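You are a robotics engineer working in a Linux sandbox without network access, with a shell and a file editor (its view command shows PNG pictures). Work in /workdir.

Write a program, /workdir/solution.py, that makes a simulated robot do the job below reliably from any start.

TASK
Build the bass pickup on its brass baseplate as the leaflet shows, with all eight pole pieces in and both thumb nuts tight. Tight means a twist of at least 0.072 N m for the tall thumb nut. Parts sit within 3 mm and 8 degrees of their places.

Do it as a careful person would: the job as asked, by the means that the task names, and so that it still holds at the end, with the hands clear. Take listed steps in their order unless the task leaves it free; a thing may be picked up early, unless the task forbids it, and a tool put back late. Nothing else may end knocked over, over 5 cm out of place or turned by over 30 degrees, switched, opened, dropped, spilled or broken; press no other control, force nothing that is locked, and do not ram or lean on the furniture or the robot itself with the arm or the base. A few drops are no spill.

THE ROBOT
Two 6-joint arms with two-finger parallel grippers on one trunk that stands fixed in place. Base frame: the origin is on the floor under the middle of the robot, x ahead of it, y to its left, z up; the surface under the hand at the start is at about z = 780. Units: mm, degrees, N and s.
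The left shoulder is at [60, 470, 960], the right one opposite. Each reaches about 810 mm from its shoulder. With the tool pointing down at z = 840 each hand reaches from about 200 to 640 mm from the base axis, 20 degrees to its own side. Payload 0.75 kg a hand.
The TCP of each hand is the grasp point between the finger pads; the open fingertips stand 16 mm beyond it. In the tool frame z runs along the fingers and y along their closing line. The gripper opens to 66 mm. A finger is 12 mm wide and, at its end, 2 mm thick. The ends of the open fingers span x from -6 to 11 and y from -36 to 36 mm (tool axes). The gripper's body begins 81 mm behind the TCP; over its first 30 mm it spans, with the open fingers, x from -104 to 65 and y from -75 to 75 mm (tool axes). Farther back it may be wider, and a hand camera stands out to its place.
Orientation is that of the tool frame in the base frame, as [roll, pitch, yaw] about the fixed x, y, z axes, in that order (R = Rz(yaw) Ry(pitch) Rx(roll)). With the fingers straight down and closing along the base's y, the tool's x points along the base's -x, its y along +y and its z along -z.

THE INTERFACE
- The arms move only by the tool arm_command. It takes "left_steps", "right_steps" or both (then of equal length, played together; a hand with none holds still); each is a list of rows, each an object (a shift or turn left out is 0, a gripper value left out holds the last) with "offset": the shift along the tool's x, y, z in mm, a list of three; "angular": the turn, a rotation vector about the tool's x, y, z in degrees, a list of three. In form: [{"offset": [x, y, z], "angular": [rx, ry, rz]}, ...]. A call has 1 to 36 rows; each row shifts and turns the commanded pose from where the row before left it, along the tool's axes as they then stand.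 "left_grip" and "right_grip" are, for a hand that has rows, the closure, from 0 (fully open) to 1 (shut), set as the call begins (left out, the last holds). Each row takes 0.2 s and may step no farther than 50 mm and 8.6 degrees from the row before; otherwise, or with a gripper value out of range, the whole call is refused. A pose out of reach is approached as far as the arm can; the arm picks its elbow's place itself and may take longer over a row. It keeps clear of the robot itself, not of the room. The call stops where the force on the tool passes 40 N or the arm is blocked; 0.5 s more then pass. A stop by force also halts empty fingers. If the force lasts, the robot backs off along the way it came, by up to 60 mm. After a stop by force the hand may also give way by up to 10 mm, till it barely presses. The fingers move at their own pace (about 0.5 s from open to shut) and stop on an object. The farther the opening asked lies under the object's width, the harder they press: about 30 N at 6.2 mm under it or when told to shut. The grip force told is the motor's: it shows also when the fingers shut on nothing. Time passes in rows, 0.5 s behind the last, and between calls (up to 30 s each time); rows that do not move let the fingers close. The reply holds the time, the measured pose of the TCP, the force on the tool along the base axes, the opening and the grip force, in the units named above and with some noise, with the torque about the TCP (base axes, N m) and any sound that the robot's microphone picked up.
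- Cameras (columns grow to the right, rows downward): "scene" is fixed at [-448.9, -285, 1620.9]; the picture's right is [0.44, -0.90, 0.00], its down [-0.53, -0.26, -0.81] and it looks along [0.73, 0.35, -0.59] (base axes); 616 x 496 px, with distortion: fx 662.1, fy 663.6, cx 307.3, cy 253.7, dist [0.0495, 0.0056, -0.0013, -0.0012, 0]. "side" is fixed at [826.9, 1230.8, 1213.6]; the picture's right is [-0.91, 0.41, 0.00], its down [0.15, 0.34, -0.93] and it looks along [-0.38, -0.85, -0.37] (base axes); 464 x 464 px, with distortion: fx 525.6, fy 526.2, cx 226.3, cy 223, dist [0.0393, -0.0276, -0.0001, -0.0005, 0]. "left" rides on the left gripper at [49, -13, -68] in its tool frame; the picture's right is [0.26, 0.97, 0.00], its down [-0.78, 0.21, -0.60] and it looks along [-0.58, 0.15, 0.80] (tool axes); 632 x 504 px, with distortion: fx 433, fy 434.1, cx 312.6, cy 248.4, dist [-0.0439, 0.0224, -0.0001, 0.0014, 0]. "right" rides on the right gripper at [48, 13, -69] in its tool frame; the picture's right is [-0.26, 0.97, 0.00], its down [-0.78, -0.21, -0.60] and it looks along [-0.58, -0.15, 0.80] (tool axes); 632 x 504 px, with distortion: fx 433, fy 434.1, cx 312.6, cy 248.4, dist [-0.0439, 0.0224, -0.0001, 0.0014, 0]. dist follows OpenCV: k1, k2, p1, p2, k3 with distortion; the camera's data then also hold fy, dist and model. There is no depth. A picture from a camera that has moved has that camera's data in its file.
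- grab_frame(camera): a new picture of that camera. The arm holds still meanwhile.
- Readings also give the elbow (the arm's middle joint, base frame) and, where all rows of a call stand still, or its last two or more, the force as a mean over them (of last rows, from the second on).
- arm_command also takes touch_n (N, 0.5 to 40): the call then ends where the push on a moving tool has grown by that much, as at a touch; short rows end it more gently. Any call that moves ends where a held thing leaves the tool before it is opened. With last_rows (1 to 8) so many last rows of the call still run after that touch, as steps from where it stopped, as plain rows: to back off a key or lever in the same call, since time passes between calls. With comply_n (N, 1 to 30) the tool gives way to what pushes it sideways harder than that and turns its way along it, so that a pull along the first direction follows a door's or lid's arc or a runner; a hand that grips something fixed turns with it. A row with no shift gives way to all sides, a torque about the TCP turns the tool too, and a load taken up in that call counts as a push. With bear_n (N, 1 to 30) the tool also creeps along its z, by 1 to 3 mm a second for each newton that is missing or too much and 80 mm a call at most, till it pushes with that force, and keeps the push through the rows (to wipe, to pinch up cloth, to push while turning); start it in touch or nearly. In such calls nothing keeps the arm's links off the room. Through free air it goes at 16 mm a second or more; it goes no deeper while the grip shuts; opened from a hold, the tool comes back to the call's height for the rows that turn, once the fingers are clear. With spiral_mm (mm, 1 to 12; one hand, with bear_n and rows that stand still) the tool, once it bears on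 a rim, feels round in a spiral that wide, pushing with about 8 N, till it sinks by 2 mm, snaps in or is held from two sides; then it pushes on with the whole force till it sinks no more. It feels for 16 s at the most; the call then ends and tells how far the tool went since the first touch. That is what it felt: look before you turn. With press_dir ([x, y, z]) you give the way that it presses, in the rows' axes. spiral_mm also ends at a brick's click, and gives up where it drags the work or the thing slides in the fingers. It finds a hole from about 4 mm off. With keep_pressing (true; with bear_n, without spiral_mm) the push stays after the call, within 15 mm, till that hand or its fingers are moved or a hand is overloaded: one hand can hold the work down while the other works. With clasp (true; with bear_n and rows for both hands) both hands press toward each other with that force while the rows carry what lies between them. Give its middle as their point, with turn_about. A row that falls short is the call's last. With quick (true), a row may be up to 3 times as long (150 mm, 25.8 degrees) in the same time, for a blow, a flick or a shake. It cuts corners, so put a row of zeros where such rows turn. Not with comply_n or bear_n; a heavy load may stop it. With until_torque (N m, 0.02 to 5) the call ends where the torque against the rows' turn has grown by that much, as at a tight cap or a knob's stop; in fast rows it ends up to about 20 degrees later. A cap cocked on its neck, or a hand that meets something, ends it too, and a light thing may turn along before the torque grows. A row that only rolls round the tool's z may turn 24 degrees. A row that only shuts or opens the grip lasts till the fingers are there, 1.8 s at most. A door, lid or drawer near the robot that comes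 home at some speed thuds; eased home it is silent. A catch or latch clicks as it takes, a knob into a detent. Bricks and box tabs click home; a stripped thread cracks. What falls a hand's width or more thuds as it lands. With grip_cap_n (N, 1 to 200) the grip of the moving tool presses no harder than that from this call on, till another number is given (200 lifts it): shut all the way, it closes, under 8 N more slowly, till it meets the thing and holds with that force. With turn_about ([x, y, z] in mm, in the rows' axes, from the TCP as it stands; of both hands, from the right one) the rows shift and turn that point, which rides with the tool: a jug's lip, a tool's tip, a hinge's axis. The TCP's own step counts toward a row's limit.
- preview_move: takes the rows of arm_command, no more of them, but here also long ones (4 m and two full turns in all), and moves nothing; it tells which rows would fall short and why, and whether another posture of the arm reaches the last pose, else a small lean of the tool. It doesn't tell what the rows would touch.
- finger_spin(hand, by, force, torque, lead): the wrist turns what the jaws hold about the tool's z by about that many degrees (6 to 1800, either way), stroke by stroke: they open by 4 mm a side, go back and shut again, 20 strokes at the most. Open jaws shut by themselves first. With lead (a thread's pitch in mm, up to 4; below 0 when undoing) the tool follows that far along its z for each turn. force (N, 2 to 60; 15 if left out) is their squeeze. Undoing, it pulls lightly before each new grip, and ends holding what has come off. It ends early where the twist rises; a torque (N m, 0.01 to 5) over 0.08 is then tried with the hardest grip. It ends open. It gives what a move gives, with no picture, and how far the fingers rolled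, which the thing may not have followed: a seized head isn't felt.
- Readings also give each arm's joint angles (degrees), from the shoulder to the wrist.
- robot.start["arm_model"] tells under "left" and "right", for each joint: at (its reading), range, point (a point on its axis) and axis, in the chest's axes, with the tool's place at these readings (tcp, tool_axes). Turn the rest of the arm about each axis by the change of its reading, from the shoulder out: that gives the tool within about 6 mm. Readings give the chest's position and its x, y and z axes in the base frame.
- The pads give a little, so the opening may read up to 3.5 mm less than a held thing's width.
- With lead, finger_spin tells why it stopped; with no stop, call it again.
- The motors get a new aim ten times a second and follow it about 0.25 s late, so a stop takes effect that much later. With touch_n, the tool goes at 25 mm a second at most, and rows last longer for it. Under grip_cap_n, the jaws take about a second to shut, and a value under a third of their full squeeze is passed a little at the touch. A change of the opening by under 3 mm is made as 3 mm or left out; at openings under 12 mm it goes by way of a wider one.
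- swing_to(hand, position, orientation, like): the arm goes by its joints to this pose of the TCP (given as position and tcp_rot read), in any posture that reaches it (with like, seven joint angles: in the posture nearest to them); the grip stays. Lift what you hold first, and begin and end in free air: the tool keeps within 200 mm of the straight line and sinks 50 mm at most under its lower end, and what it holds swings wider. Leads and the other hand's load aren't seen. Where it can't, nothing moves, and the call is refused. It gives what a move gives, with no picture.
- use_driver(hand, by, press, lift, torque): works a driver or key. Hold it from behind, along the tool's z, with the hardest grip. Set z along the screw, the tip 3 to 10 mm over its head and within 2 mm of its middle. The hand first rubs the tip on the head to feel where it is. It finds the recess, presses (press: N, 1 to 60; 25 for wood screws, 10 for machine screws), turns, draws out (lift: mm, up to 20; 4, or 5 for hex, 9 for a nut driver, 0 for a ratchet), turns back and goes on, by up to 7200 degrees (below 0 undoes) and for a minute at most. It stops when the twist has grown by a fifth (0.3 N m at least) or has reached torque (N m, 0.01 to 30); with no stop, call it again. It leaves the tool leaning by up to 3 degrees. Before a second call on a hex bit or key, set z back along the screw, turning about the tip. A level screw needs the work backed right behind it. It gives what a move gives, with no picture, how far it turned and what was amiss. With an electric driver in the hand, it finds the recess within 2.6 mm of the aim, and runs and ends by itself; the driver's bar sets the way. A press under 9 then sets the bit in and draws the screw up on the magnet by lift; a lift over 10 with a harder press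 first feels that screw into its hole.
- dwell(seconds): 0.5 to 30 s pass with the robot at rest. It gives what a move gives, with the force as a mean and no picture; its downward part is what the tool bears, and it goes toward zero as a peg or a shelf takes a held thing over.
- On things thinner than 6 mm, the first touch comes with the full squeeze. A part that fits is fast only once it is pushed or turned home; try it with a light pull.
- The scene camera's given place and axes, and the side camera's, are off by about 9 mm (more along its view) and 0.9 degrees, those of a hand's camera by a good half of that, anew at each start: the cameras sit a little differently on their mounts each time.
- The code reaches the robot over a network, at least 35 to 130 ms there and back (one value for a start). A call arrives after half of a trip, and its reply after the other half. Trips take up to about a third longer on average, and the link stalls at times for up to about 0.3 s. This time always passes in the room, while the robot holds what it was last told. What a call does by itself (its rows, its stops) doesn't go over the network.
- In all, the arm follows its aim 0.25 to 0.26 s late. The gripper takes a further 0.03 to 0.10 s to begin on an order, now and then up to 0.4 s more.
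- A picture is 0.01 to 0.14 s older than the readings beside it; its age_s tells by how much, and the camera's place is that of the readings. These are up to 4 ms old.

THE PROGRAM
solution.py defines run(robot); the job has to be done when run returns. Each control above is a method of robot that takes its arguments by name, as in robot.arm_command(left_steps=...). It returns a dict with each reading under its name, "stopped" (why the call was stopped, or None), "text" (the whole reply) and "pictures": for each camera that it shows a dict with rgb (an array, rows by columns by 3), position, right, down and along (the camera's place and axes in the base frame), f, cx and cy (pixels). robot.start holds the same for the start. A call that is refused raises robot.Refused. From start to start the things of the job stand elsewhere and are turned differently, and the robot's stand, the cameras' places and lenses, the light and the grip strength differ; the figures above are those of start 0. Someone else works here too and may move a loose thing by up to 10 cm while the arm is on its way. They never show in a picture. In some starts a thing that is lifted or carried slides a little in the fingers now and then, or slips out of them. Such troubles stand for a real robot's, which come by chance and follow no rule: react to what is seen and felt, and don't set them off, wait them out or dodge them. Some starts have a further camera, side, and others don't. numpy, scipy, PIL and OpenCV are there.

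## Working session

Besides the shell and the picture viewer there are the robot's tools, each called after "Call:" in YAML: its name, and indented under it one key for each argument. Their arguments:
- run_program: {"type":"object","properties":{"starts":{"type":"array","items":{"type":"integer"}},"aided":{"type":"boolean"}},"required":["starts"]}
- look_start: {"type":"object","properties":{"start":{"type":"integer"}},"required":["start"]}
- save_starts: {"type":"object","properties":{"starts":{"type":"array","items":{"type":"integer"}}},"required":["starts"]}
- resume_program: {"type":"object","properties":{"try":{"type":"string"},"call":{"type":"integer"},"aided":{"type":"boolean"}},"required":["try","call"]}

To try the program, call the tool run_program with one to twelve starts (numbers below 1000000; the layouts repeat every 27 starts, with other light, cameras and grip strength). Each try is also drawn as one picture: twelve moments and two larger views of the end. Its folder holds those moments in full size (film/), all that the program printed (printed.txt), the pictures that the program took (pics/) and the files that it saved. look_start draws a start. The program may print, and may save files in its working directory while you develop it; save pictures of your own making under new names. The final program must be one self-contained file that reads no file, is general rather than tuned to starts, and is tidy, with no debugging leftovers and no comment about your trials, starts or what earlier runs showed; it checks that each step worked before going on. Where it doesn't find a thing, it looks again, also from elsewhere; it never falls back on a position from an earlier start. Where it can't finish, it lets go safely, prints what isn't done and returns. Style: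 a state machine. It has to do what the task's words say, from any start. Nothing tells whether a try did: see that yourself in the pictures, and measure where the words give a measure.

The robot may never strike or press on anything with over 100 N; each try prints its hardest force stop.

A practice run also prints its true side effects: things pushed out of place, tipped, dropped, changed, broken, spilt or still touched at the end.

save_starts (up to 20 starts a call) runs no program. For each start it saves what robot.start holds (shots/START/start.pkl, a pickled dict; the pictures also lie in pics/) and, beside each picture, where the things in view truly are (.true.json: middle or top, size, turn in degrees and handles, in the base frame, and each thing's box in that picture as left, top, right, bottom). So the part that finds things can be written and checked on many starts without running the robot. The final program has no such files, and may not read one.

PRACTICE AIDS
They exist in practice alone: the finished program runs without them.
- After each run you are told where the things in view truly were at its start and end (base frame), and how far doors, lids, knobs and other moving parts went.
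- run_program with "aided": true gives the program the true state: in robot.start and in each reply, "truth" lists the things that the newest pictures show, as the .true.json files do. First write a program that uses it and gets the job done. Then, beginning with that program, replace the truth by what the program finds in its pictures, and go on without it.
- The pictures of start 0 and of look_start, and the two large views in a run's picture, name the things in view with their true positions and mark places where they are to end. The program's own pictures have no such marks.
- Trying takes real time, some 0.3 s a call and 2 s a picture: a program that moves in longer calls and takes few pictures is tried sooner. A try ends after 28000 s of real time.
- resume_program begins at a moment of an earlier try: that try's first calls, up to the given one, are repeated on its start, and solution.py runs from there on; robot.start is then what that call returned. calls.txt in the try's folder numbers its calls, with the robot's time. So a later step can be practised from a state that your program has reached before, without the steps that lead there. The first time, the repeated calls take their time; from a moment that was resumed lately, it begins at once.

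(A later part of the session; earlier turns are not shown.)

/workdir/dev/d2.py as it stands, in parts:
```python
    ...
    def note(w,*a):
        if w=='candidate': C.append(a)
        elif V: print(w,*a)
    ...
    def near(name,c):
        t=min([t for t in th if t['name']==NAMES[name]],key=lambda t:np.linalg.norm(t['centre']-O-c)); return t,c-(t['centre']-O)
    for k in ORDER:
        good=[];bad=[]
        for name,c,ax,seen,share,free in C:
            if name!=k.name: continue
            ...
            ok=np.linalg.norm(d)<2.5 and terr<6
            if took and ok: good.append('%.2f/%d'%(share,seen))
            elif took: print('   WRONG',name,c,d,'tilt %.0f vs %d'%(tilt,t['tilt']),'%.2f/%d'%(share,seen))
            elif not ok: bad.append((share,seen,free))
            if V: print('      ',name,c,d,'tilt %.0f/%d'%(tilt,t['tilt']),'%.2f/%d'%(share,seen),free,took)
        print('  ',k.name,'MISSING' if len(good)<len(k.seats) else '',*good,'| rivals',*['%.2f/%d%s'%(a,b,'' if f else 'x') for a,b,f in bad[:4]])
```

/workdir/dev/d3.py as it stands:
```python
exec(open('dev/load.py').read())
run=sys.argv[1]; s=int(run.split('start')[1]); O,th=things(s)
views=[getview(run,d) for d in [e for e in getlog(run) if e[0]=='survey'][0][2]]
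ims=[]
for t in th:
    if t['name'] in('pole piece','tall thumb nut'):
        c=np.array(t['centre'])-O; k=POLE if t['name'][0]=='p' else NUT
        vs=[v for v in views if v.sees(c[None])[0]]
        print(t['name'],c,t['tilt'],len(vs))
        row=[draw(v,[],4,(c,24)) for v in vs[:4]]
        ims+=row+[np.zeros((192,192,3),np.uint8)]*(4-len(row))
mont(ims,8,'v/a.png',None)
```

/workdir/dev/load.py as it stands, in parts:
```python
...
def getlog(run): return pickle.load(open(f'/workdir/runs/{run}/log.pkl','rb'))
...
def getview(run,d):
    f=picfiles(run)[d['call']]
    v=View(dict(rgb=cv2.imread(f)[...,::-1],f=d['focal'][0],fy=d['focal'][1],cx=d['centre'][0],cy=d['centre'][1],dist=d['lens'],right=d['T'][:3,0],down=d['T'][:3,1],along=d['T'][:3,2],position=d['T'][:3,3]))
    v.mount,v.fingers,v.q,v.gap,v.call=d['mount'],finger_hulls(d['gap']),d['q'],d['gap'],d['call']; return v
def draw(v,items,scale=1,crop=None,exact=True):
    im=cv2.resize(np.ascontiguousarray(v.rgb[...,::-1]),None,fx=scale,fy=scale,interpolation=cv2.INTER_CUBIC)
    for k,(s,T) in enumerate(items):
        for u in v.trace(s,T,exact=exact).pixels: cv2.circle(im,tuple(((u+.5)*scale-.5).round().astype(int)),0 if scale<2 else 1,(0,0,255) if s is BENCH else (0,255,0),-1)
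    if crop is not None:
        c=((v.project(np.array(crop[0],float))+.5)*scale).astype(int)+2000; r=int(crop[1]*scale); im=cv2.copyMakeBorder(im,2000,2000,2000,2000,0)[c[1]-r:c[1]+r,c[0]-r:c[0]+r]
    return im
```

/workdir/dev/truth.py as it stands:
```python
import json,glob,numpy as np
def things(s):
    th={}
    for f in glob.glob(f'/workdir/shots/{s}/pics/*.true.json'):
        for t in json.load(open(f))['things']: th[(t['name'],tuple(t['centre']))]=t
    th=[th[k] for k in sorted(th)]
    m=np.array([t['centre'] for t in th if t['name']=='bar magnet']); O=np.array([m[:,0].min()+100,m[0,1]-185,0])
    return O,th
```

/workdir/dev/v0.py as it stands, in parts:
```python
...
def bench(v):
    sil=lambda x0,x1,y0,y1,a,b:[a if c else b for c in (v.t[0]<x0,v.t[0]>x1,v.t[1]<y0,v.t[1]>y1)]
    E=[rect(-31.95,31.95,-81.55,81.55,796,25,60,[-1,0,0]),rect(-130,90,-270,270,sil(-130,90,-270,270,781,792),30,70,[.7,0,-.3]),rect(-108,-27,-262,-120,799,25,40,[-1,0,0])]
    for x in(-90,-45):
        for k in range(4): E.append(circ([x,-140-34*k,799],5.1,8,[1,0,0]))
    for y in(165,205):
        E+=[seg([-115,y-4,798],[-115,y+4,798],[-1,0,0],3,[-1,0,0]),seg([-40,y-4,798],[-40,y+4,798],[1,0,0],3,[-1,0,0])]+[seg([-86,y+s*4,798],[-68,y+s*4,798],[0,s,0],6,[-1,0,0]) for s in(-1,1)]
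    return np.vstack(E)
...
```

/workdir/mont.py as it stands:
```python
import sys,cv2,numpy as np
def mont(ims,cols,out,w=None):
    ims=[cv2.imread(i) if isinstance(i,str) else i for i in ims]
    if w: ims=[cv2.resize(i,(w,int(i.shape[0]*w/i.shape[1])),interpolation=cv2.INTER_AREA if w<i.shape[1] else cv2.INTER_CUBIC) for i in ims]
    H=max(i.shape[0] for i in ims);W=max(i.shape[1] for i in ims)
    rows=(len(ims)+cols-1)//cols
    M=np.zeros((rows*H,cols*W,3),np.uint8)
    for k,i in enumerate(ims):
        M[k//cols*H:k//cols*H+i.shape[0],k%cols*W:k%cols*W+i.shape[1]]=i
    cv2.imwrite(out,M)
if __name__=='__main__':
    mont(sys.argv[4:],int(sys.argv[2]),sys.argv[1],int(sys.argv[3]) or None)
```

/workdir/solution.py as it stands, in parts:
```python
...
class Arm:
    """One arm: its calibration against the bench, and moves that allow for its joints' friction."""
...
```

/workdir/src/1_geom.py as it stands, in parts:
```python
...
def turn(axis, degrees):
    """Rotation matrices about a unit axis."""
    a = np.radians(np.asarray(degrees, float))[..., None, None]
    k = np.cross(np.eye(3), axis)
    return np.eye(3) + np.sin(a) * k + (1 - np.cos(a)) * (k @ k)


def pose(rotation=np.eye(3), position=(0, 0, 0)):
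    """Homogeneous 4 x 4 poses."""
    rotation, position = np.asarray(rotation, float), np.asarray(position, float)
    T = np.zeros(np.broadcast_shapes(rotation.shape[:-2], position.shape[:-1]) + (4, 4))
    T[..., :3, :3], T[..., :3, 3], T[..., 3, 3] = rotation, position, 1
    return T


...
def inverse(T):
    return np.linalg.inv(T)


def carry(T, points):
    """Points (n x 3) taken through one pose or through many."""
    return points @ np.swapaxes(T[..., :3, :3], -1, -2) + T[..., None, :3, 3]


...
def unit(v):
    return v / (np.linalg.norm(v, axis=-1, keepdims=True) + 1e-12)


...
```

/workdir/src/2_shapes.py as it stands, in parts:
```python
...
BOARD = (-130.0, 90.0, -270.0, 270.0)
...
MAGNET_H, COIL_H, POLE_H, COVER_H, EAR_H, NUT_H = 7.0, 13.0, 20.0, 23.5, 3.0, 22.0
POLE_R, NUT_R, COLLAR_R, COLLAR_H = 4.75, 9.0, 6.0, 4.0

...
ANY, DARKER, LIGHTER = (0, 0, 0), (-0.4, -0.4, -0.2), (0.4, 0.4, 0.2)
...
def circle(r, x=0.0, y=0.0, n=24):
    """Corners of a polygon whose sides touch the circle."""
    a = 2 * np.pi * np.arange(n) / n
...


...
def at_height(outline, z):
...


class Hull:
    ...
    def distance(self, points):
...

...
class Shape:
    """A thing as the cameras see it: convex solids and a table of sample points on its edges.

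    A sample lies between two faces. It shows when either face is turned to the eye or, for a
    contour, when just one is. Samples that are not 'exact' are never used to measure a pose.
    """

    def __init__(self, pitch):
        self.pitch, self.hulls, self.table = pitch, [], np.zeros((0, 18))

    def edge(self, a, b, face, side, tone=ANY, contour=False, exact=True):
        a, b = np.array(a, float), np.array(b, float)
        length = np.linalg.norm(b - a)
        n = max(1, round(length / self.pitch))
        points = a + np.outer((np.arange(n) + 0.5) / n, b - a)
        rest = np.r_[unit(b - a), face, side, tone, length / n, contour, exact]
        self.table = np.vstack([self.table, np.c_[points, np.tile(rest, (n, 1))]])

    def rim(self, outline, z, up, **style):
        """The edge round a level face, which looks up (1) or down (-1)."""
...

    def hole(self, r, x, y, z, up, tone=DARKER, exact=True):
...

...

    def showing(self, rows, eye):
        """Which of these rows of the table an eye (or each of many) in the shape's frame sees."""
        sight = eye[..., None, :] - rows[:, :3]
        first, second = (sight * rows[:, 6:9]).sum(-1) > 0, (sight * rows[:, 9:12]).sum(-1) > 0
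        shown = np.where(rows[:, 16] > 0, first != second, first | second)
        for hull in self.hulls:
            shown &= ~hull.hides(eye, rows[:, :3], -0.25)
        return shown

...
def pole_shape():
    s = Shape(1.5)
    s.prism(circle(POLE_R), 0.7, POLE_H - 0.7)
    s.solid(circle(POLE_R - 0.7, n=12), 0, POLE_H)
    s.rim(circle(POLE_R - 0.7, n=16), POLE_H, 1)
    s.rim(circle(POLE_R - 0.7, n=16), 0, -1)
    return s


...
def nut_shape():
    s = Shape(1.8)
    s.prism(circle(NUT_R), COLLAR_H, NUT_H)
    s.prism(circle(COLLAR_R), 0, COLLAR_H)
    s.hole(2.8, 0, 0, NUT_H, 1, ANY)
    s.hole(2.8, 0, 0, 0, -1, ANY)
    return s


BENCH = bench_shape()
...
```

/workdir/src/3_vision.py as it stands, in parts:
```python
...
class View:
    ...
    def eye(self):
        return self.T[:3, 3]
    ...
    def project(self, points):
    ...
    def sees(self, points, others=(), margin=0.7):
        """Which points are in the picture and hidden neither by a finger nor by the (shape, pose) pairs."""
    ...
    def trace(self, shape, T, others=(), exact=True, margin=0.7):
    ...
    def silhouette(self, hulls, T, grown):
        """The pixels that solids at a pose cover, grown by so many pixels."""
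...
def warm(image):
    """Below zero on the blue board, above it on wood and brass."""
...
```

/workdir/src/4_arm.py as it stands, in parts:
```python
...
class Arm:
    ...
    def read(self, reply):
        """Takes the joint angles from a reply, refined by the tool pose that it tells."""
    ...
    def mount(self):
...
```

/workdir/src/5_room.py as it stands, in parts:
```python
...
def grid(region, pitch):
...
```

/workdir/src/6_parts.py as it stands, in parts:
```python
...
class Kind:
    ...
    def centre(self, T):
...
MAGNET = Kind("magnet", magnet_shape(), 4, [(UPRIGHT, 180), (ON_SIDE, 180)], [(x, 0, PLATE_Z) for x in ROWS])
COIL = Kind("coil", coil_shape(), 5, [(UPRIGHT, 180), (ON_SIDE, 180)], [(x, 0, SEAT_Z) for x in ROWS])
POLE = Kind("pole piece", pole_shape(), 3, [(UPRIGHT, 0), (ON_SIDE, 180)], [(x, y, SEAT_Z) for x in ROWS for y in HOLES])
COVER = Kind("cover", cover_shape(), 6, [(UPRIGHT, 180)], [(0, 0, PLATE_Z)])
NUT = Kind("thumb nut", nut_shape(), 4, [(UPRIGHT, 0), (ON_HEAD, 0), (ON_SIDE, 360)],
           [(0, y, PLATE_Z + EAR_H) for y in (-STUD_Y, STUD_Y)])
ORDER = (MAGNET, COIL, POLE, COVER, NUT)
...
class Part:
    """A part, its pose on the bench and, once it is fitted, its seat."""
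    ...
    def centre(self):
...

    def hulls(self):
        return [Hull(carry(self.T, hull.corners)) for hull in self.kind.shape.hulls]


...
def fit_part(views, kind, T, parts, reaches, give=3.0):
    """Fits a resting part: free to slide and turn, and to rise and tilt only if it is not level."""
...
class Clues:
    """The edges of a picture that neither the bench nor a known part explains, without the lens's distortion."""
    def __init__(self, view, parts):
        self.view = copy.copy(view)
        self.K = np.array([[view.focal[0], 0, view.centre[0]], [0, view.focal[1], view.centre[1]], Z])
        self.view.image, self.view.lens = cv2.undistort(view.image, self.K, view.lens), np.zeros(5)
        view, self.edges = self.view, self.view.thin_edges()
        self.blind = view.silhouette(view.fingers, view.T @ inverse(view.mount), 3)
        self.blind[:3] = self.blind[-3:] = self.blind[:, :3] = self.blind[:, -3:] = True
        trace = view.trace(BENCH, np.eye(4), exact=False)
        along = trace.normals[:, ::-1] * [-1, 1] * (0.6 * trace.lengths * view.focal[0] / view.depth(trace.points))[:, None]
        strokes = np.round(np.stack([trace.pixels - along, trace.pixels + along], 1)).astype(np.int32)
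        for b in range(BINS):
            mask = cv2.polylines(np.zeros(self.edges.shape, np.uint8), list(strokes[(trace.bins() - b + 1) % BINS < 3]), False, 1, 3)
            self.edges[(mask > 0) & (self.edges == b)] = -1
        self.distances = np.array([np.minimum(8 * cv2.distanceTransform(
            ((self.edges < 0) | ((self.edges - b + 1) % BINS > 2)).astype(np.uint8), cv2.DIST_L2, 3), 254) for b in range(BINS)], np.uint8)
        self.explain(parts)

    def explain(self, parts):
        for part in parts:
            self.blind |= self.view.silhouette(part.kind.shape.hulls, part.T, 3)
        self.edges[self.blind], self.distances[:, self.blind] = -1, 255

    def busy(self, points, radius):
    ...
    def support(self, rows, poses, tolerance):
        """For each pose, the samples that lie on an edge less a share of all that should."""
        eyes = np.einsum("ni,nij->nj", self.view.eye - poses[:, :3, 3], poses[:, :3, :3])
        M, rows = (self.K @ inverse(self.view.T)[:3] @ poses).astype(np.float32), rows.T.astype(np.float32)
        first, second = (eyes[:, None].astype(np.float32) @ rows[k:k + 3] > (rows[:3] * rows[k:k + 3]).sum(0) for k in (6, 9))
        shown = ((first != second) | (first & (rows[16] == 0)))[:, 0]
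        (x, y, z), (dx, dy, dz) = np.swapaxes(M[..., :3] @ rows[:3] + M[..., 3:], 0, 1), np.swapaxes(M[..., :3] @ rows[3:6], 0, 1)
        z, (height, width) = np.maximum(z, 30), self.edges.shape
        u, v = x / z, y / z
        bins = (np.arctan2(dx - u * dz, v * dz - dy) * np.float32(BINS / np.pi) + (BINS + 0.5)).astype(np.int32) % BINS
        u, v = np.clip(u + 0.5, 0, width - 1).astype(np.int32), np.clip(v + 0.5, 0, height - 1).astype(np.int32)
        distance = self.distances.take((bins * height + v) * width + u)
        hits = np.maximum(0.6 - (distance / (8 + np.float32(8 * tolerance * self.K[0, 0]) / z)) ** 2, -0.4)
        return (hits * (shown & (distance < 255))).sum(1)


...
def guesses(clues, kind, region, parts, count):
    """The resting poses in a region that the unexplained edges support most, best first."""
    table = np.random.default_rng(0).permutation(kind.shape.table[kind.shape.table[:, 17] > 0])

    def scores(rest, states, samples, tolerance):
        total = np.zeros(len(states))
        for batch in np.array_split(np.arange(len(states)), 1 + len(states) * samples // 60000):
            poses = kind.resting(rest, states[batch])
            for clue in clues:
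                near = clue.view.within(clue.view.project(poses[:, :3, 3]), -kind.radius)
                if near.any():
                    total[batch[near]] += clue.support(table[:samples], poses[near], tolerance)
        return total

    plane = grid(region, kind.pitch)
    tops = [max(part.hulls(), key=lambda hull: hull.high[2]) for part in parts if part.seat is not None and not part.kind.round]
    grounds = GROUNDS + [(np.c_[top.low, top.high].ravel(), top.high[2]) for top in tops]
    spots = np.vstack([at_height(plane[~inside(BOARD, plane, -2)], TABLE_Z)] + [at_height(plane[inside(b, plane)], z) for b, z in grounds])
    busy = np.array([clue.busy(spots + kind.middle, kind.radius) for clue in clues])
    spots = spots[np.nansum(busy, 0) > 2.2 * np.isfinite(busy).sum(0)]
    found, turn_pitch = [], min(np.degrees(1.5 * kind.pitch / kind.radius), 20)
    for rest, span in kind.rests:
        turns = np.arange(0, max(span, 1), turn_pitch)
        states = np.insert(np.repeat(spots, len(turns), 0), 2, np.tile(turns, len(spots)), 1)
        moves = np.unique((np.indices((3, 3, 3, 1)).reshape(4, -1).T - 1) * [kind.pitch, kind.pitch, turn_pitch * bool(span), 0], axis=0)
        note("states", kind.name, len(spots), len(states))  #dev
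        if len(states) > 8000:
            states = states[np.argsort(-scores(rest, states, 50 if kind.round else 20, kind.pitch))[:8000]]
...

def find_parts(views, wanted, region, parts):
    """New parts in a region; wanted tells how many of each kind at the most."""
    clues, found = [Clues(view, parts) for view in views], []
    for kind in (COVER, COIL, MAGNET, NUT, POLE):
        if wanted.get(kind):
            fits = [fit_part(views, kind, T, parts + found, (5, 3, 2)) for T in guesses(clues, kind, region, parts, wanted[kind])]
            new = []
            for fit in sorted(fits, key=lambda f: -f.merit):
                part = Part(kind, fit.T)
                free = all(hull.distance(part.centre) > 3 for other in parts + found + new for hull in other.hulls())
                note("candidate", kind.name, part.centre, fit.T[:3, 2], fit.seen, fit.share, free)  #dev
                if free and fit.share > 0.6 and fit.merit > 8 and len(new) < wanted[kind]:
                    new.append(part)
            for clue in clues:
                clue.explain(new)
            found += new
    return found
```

View /workdir/v/a.png

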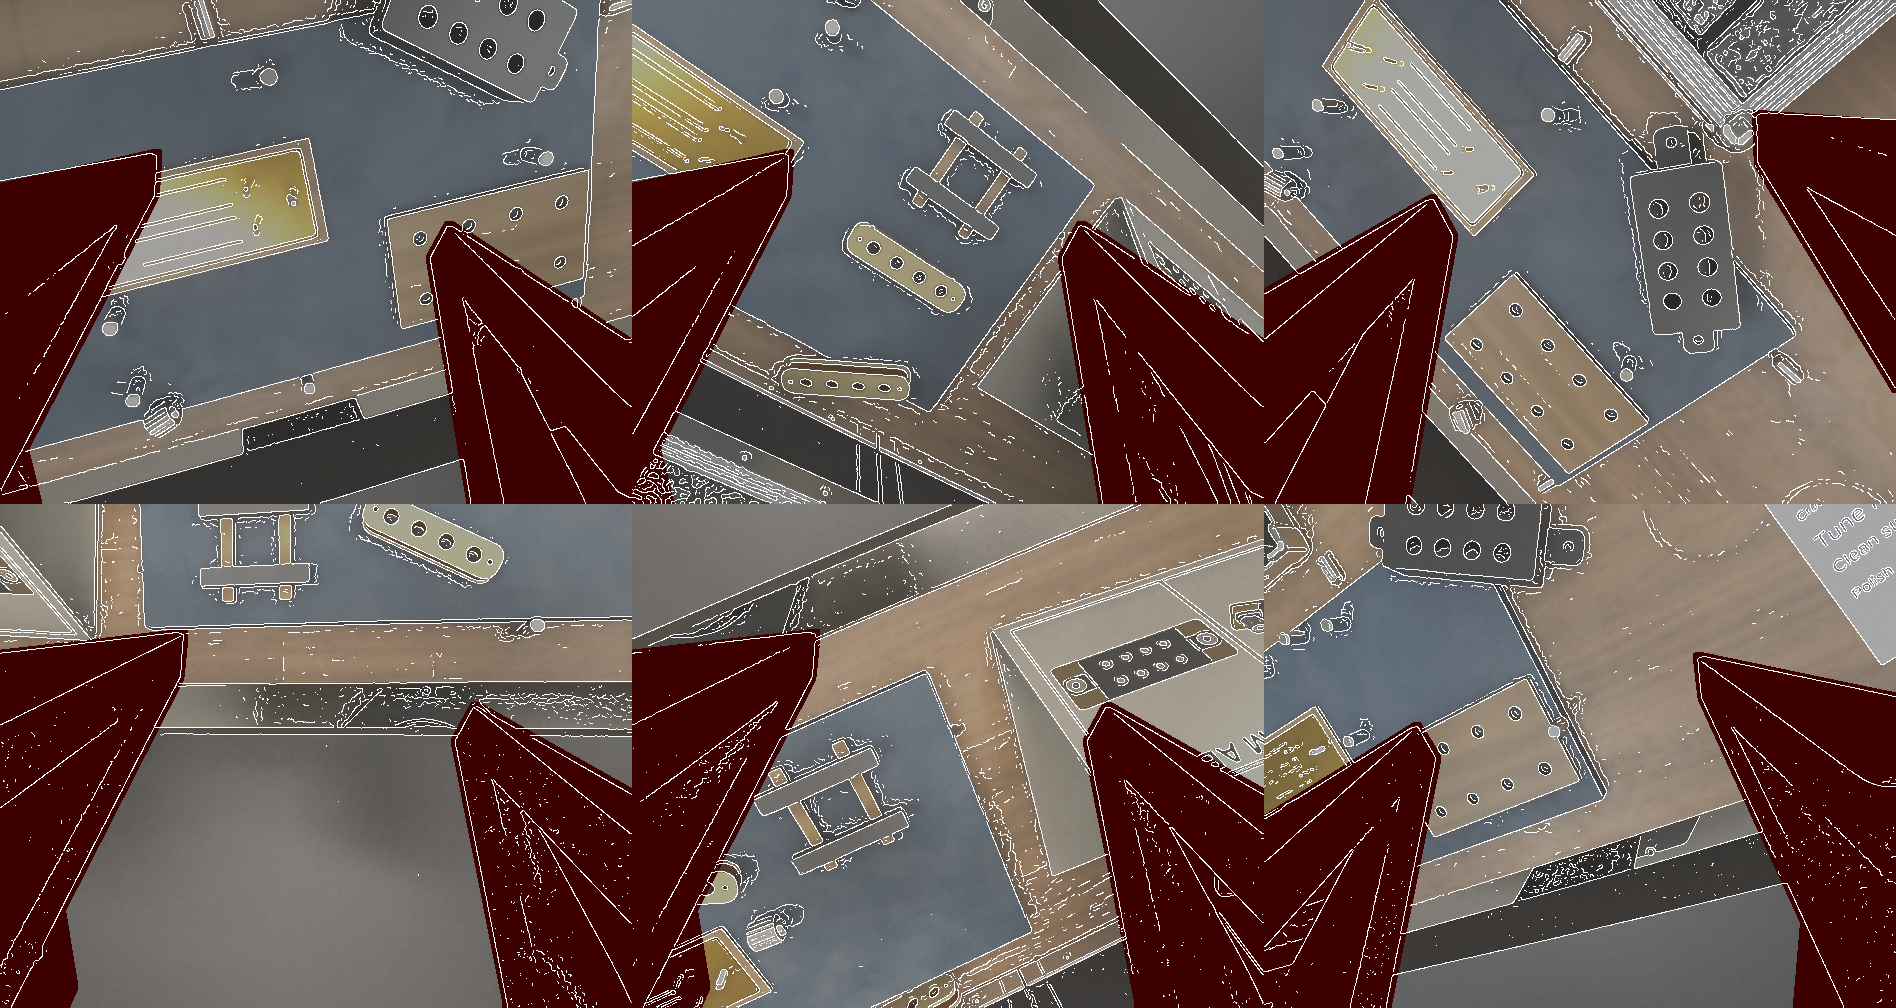

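```bash
cd /workdir && python - <<'EOF'
p='dev/load.py'; s=open(p).read()
i=s.index("def draw(")
s=s[:i]+'''def draw(v,items,scale=1,crop=None,exact=True):
    o,size=np.zeros(2),np.array(v.rgb.shape[1::-1])
    if crop is not None: o=v.project(np.array(crop[0],float))-crop[1]; size=np.array([2*crop[1]]*2)
    im=cv2.warpAffine(np.ascontiguousarray(v.rgb[...,::-1]),np.c_[np.eye(2)*scale,-o*scale],tuple((size*scale).astype(int)),flags=cv2.INTER_CUBIC)
    for k,(s,T) in enumerate(items):
        for u in v.trace(s,T,exact=exact).pixels: cv2.circle(im,tuple(((u-o)*scale).round().astype(int)),0 if scale<2 else 1,(0,0,255) if s is BENCH else (0,255,0),-1)
    return im
'''
open(p,'w').write(s)
EOF
timeout 100 python dev/d3.py 006_start19
```

```text
pole piece [-140. -266.  785.] 90 4
pole piece [-135.  -48.  790.] 0 4
pole piece [-98.  61. 802.] 0 5
pole piece [-46.  56. 802.] 0 6
pole piece [  -8. -220.  802.] 0 5
pole piece [ 68. -65. 802.] 0 5
pole piece [  70. -290.  785.] 90 4
pole piece [102. -40. 785.] 90 4
tall thumb nut [-157. -179.  788.] 90 3
tall thumb nut [-125.   51.  800.] 90 4
```

View /workdir/v/a.png

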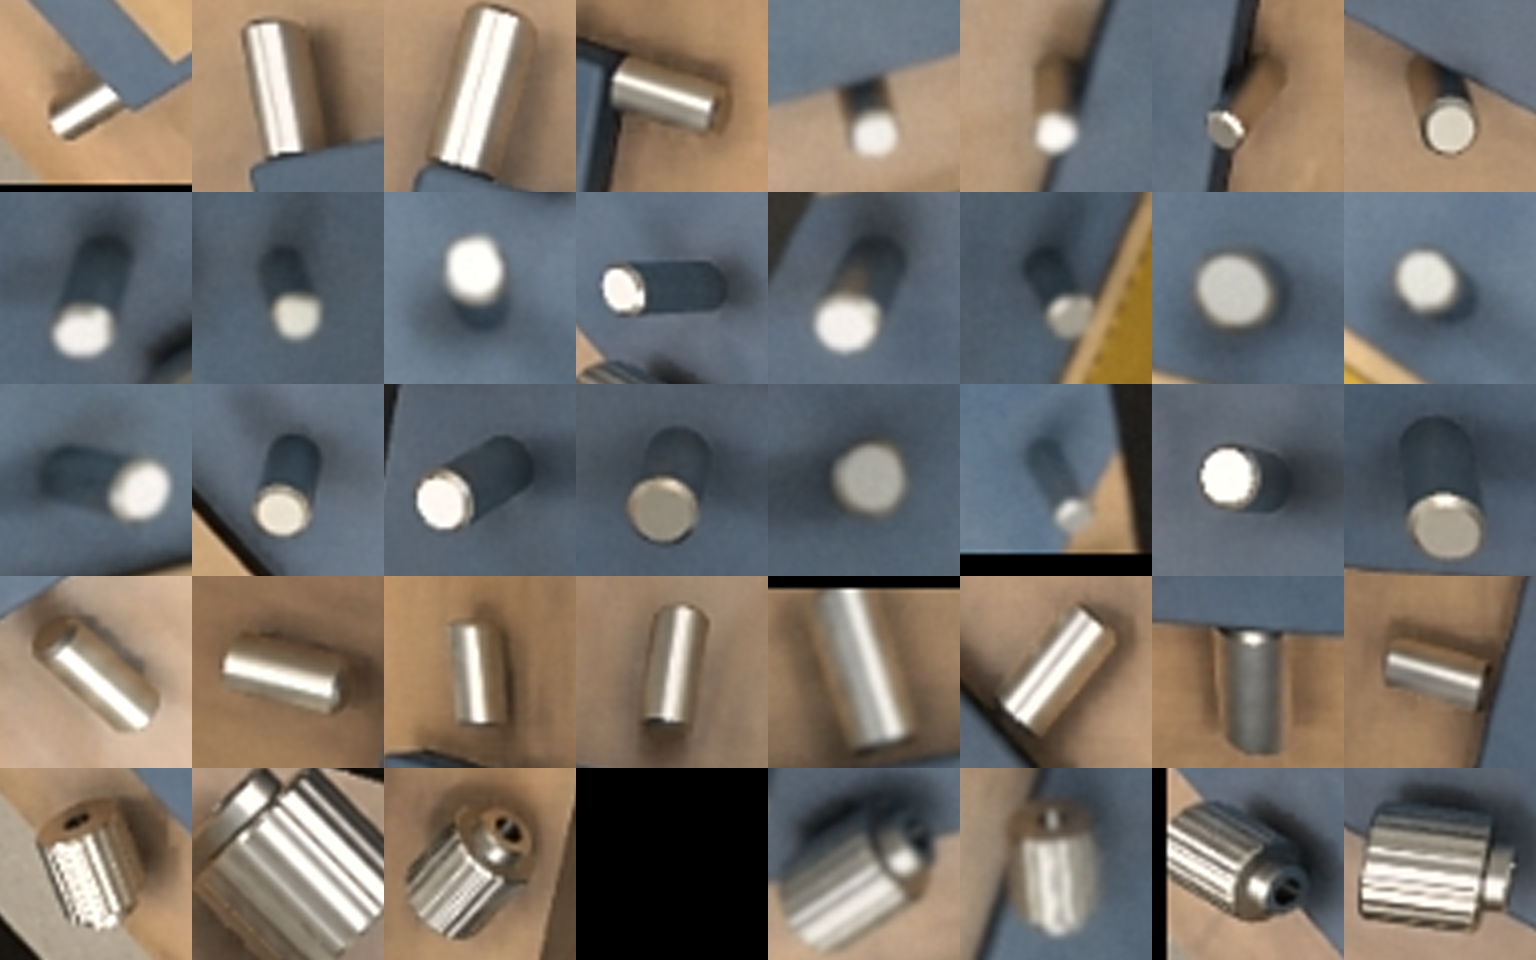

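```bash
cd /workdir && cat > dev/d4.py <<'EOF'
exec(open('dev/load.py').read())
ims=[]
for s in (19,1,3,9,10):
  run=f'006_start{s}'; O,th=things(s)
  views=[getview(run,d) for d in [e for e in getlog(run) if e[0]=='survey'][0][2]]
  for side in (0,1):
    vs=[v for v in views if (v.mount[1,3]>0)==side]
    def col(P):
        out=[]
        for v in vs:
            p=P[v.sees(P)]; u=v.project(p).round().astype(int); out.append(v.image[u[:,1],u[:,0]])
        c=np.vstack(out); 
        if not len(c): return '-'
        g=(2*c[:,1]-c[:,0]-c[:,2])/(c.sum(1)+20)
        return '%s w%s g%.2f'%(np.median(c,0).round().astype(int),np.percentile(warm(c),[15,50,85]).round(2),np.median(g))
    tops=np.array([np.array(t['centre'])-O+[0,0,10 if t['tilt']==0 else 4] for t in th if t['name']=='pole piece'])
    print(s,side,'blue',col(at_height(grid(BOARD,10),792)),'wood',col(at_height(np.r_[grid((-150,-138,-270,270),5),grid((98,120,-270,270),5)],780)),'metal',col(tops))
  if s in(19,1,9):
    for v in (views[0],views[-3]):
        m=np.exp(-((warm(v.image)-0.03)/0.075)**2); ims.append(cv2.cvtColor((m*255).astype(np.uint8),cv2.COLOR_GRAY2BGR))
mont(ims,3,'v/a.png',500)
EOF
timeout 200 python dev/d4.py
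```

```text
19 0 blue [ 97 111 120] w[-0.1  -0.08  0.12] g0.00 wood [162 135 106] w[0.1  0.14 0.16] g0.00 metal [228 229 218] w[0.01 0.01 0.02] g0.01
19 1 blue [ 97 109 117] w[-0.09 -0.07  0.15] g-0.00 wood [153 122  93] w[0.01 0.13 0.17] g-0.00 metal [224 217 208] w[0.01 0.02 0.04] g0.01
1 0 blue [139 151 157] w[-0.07 -0.05  0.09] g0.00 wood [222 178 141] w[0.11 0.16 0.19] g-0.00 metal [255 254 254] w[-0.    0.    0.02] g0.00
1 1 blue [116 133 145] w[-0.1  -0.08  0.12] g0.00 wood [192 159 126] w[0.01 0.12 0.15] g0.00 metal [214 219 217] w[-0.    0.01  0.03] g0.01
3 0 blue [112 126 137] w[-0.09 -0.07  0.09] g-0.00 wood [181 150 124] w[0.1  0.13 0.16] g-0.00 metal [227 222 215] w[-0.    0.01  0.03] g0.01
3 1 blue [115 125 134] w[-0.09 -0.02  0.13] g-0.00 wood [193 158 123] w[0.1  0.15 0.17] g-0.00 metal [240 238 238] w[-0.    0.    0.02] g0.00
9 0 blue [101 115 123] w[-0.1  -0.08  0.12] g0.00 wood [172 141 107] w[0.09 0.15 0.17] g-0.00 metal [197 192 179] w[0.02 0.03 0.04] g0.01
9 1 blue [115 131 139] w[-0.1  -0.07  0.16] g0.00 wood [185 150 118] w[0.02 0.15 0.17] g0.00 metal [202 197 187] w[0.   0.03 0.05] g0.01
10 0 blue [ 98 112 124] w[-0.1  -0.08  0.09] g-0.00 wood [167 138 112] w[0.09 0.12 0.16] g0.00 metal [173 169 161] w[-0.01  0.02  0.04] g0.01
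10 1 blue [111 123 129] w[-0.09 -0.06  0.15] g-0.00 wood [185 151 126] w[0.01 0.13 0.17] g-0.01 metal [189 182 173] w[0.   0.03 0.05] g0.00
```

View /workdir/v/a.png

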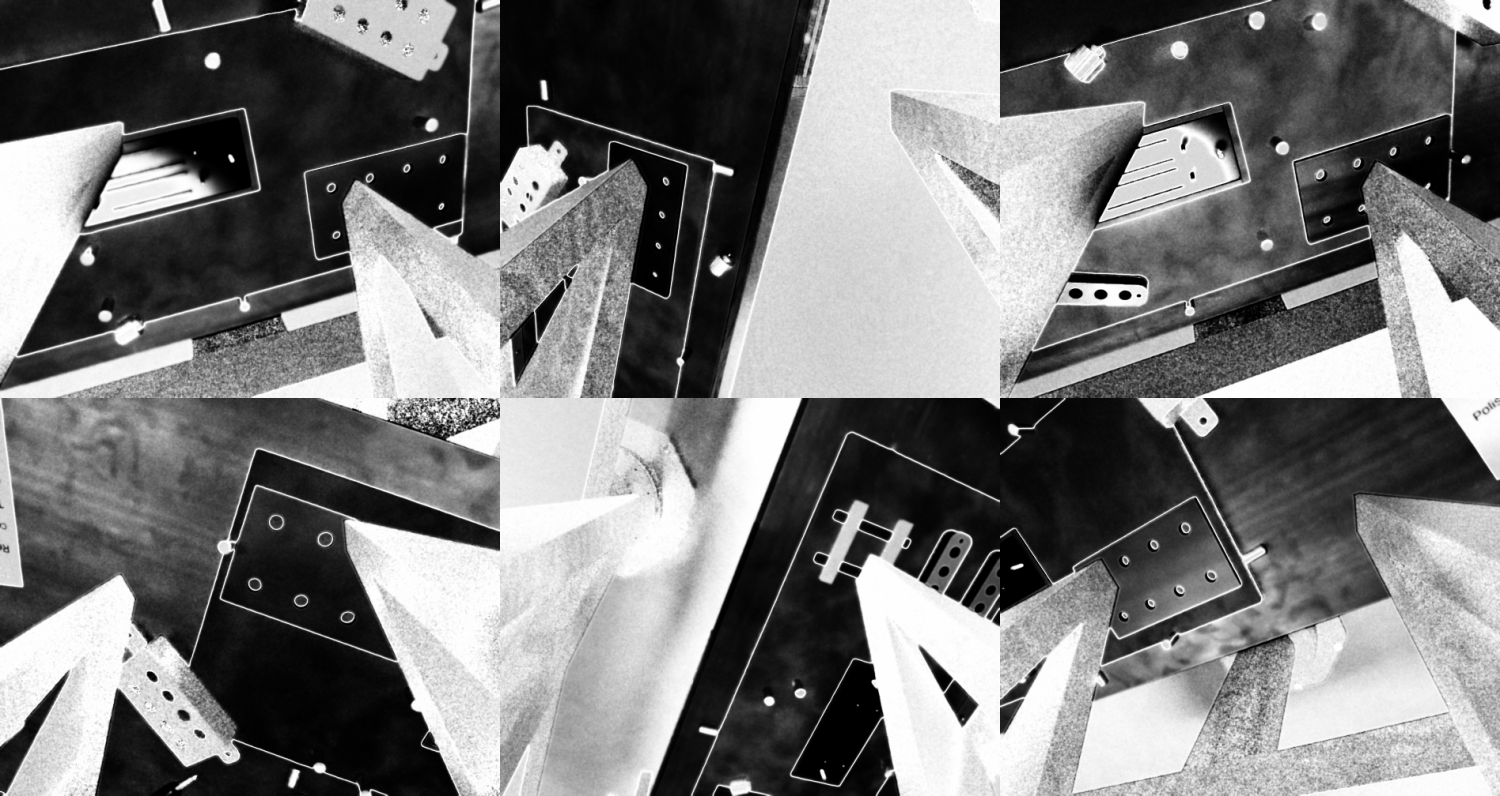

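```bash
cd /workdir && python - <<'EOF'
p='src/2_shapes.py'; s=open(p).read()
s=s.replace('''    contour, when just one is. Samples that are not 'exact' are never used to measure a pose.
    """

    def __init__(self, pitch):
        self.pitch, self.hulls, self.table = pitch, [], np.zeros((0, 18))
''','''    contour, when just one is. Samples that are not 'exact' are never used to measure a pose.
    Bright steel also has patches (point, normal, area), which mirror either the room or the bench.
    """

    def __init__(self, pitch):
        self.pitch, self.hulls, self.table, self.patches = pitch, [], np.zeros((0, 18)), np.zeros((0, 7))
''')
s=s.replace('''    def showing(self''','''    def steel(self, rings):
        """Patches on a turned part. Each ring is (r0, z0, r1, z1), listed from bottom to top."""
        for r0, z0, r1, z1 in rings:
            area = np.pi * (r0 + r1) * np.hypot(r1 - r0, z1 - z0)
            k = np.arange(round(area / self.pitch ** 2 / 2))
            part, out = ((k + 0.5) / len(k))[:, None], turn(Z, 137.5 * k) @ X
            points = out * np.sqrt(r0 ** 2 + part * (r1 ** 2 - r0 ** 2)) + Z * (z0 + part * (z1 - z0))
            self.patches = np.vstack([self.patches, np.c_[points, unit(out * (z1 - z0) - Z * (r1 - r0)), np.full(len(k), area / len(k))]])

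    def showing(self''')
s=s.replace('''    s.rim(circle(POLE_R - 0.7, n=16), 0, -1)
''','''    s.rim(circle(POLE_R - 0.7, n=16), 0, -1)
    s.steel([(0, 0, POLE_R - 0.5, 0), (POLE_R, 0.5, POLE_R, POLE_H - 0.5), (POLE_R - 0.5, POLE_H, 0, POLE_H)])
''')
s=s.replace('''    s.hole(2.8, 0, 0, 0, -1, ANY)
''','''    s.hole(2.8, 0, 0, 0, -1, ANY)
    s.steel([(2.8, 0, COLLAR_R, 0), (COLLAR_R, 0, COLLAR_R, COLLAR_H), (COLLAR_R, COLLAR_H, NUT_R, COLLAR_H),
             (NUT_R, COLLAR_H, NUT_R, NUT_H), (NUT_R, NUT_H, 2.8, NUT_H)])
''')
s=s.replace("POLE_R, NUT_R, COLLAR_R, COLLAR_H = 4.75, 9.0, 6.0, 4.0","POLE_R, NUT_R, COLLAR_R, COLLAR_H = 4.75, 9.0, 5.0, 4.0")
open(p,'w').write(s)

p='src/6_parts.py'; s=open(p).read()
s=s.replace('''        self.explain(parts)

    def explain(self, parts):
        for part in parts:
            self.blind |= self.view.silhouette(part.kind.shape.hulls, part.T, 3)
        self.edges[self.blind], self.distances[:, self.blind] = -1, 255
''','''        grey = cv2.morphologyEx(np.exp(-((warm(view.image) - 0.025) / 0.06) ** 2), cv2.MORPH_OPEN, np.ones((3, 3)))
        self.gleam = cv2.morphologyEx(grey, cv2.MORPH_TOPHAT, np.ones((int(26 * view.focal[0] / (view.eye[2] - 810)) | 1,) * 2))
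        self.explain(parts)

    def explain(self, parts):
        for part in parts:
            self.blind |= self.view.silhouette(part.kind.shape.hulls, part.T, 3)
        self.edges[self.blind], self.distances[:, self.blind] = -1, 255

    def shine(self, patches, poses):
        """For each pose, how much grey there is where steel would mirror the room, and how much there could be."""
        points, normals = carry(poses, patches[:, :3]), patches[:, 3:6] @ np.swapaxes(poses[:, :3, :3], 1, 2)
        sight = unit(self.view.eye - points)
        facing = np.einsum("nsi,nsi->ns", sight, normals)
        skyward = np.clip(5 * (2 * facing * normals[..., 2] - sight[..., 2]), -0.4, 1)
        u, v = np.moveaxis(np.clip(self.view.project(points) + 0.5, 0, np.array(self.edges.shape[::-1]) - 1).astype(int), -1, 0)
        weights = skyward * np.maximum(facing, 0) * patches[:, 6] * ~self.blind[v, u]
        return np.array([(weights * self.gleam[v, u]).sum(1), np.maximum(weights, 0).sum(1)])
''')
s=s.replace('''        return (hits * (shown & (distance < 255))).sum(1)''','''        return (hits * (shown & (distance < 255))) @ rows[15]''')
s=s.replace('''                    total[batch[near]] += clue.support(table[:samples], poses[near], tolerance)
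''','''                    total[batch[near]] += clue.support(table[:samples], poses[near], tolerance) * max(len(table) / samples, 1)
                if near.any() and kind.round:
                    total[batch[near]] += [1, -0.4] @ clue.shine(patches[:samples], poses[near]) * max(len(patches) / samples, 1)
''')
s=s.replace('''    table = np.random.default_rng(0).permutation(kind.shape.table[kind.shape.table[:, 17] > 0])
''','''    table, patches = map(np.random.default_rng(0).permutation, (kind.shape.table[kind.shape.table[:, 17] > 0], kind.shape.patches))
''')
s=s.replace("np.nansum(busy, 0) > 2.2 *","np.nansum(busy, 0) > 1.6 *")
old=s[s.index("def find_parts("):]
new='''def find_parts(views, wanted, region, parts):
    """New parts in a region; wanted tells how many of each kind at the most."""
    clues, found = [Clues(view, parts) for view in views], []
    for kind in (COVER, COIL, MAGNET, NUT, POLE):
        if not wanted.get(kind):
            continue
        rated, new = [], []
        for T in guesses(clues, kind, region, parts, wanted[kind]):
            fit = fit_part(views, kind, T, parts + found, (3, 2, 2) if kind.round else (6, 4, 2))
            grey, steel = sum(clue.shine(kind.shape.patches, fit.T[None])[:, 0] for clue in clues)
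            sure = fit.share > 0.4 and steel > 20 and grey > 0.45 * steel if kind.round else fit.share > 0.68 and fit.seen > 60
            note("candidate", kind.name, kind.centre(fit.T), fit.T[:3, 2], fit.seen, fit.share, grey / (steel + 1e-6), steel)  #dev
            if sure:
                rated.append((fit.merit + grey - 0.4 * steel, Part(kind, fit.T)))
        for _, part in sorted(rated, key=lambda r: -r[0]):
            if len(new) < wanted[kind] and all(other.distance(part.centre) > 3 for other in parts + found + new):
                new.append(part)
        for clue in clues:
            clue.explain(new)
        found += new
    return found
'''
s=s.replace(old,new)
s=s.replace('''    def hulls(self):
''','''    def distance(self, point):
        return min(hull.distance(carry(inverse(self.T), point[None])[0]) for hull in self.kind.shape.hulls)

    def hulls(self):
''')
open(p,'w').write(s)
p='dev/d2.py'; s=open(p).read()
s=s.replace("for name,c,ax,seen,share,free in C:","for name,c,ax,seen,share,g,steel in C:\n            free=True; tag='%.2f/%d'%(share,seen)+('g%.2f/%d'%(g,steel) if k.round else '')")
s=s.replace("'%.2f/%d'%(share,seen))","tag)").replace("bad.append((share,seen,free))","bad.append(tag+('*' if np.linalg.norm(d)<20 else ''))").replace("*['%.2f/%d%s'%(a,b,'' if f else 'x') for a,b,f in bad[:4]]","*bad[:4]").replace("'%.2f/%d'%(share,seen),free,took","tag,took")
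s=s.replace("    for k in ORDER:\n        good","    for k in ORDER:\n        ds=[near(k.name,p.centre)[1] for p in P if p.kind is k]\n        good").replace("print('  ',k.name,","print('  ',k.name,'max %.1f'%np.abs(ds).max(),")
open(p,'w').write(s)
EOF
timeout 500 python dev/d2.py 006_start{19,1,3,9,10}
```

```text
== 006_start19 12 views 15 parts, cpu 12.8
   magnet max 0.6  0.92/514 0.82/545 | rivals 0.62/559* 0.47/510* 0.45/516* 0.62/45
   coil max 0.9  0.88/956 0.77/813 | rivals 0.55/1008* 0.56/918* 0.36/952* 0.52/751*
   pole piece max 0.4  0.77/421g0.83/262 0.63/462g0.80/300 0.77/397g0.82/238 0.74/393g0.87/235 0.73/254g0.77/430 0.73/233g0.78/437 0.76/349g0.67/446 0.79/291g0.72/169 | rivals 0.50/139g0.58/375 0.62/194g0.48/435
   cover max 0.6  0.89/1639 | rivals 0.53/1749*
   thumb nut max 1.2  0.82/304g0.76/629 0.74/372g0.73/724 | rivals 0.63/297g0.73/642* 0.62/314g0.70/701* 0.57/187g0.70/736* 0.57/215g0.60/816*
== 006_start1 13 views 15 parts, cpu 15.4
   magnet max 0.9  0.94/805 0.88/690 | rivals 0.70/674* 0.73/760* 0.46/766* 0.56/484
   coil max 1.4  0.96/1316 0.75/726 | rivals 0.43/541* 0.57/728* 0.48/743 0.24/863
   pole piece max 0.5  0.80/460g0.82/257 0.86/400g0.69/210 0.79/378g0.77/502 0.80/371g0.68/181 0.84/397g0.65/232 0.90/245g0.75/108 0.82/228g0.74/151 0.76/376g0.68/233 | rivals
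   cover max 0.9  0.92/1636 | rivals
   thumb nut max 0.5  0.74/423g0.63/1110 0.82/276g0.77/688 | rivals 0.63/255g0.70/683* 0.69/433g0.60/1113* 0.49/148g0.61/686* 0.57/186g0.67/663*
== 006_start3 11 views 15 parts, cpu 11.8
   magnet max 0.9  0.94/763 0.91/727 | rivals 0.69/763* 0.70/726* 0.48/715* 0.51/686*
   coil max 1.1  0.95/951 0.90/680 | rivals 0.63/884* 0.59/1003* 0.56/697* 0.41/723*
   pole piece max 0.7  0.77/382g0.79/255 0.73/385g0.79/253 0.74/327g0.81/221 0.79/270g0.79/178 0.77/248g0.83/149 0.80/235g0.78/142 0.63/220g0.67/357 0.83/161g0.74/216 | rivals 0.63/153g0.60/103*
   cover max 0.7  0.87/1503 | rivals
   thumb nut max 1.2  0.84/273g0.78/672 0.77/259g0.73/653 | rivals 0.67/255g0.71/672* 0.66/272g0.71/676* 0.39/243g0.49/634*
== 006_start9 12 views 15 parts, cpu 14.1
   magnet max 1.0  0.92/750 0.83/666 | rivals 0.68/720* 0.64/643* 0.46/628* 0.67/163
   coil max 1.3  0.93/1115 0.91/1094 | rivals 0.60/1052* 0.59/1166*
   pole piece max 0.4  0.72/470g0.81/281 0.74/390g0.83/217 0.85/440g0.71/209 0.81/393g0.67/215 0.70/338g0.72/444 0.78/349g0.61/154 0.82/240g0.63/130 0.65/264g0.67/422 | rivals
   cover max 1.1  0.89/1103 | rivals
   thumb nut max 1.1  0.75/448g0.71/998 0.72/256g0.81/872 | rivals 0.64/396g0.68/996* 0.53/291g0.74/873* 0.52/208g0.66/737* 0.40/414g0.59/996*
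== 006_start10 11 views 15 parts, cpu 13.5
   magnet max 0.8  0.94/738 0.88/736 | rivals 0.68/713* 0.67/719* 0.49/697* 0.51/695*
   coil max 1.4  0.96/1019 0.95/1033 | rivals 0.64/1025* 0.57/1143* 0.29/131
   pole piece max 1.3  0.78/555g0.85/314 0.73/369g0.76/237 0.73/324g0.83/212 0.78/304g0.78/202 0.78/426g0.50/172 0.74/211g0.79/112 0.69/217g0.66/122 0.58/185g0.71/119 | rivals 0.45/110g-0.16/2
   cover max 0.4  0.90/1025 | rivals
   thumb nut max 1.2  0.81/494g0.69/1248 0.83/336g0.78/825 | rivals 0.54/476g0.71/852* 0.62/537g0.64/1240* 0.44/467g0.55/1246* 0.56/444g0.54/723*
```

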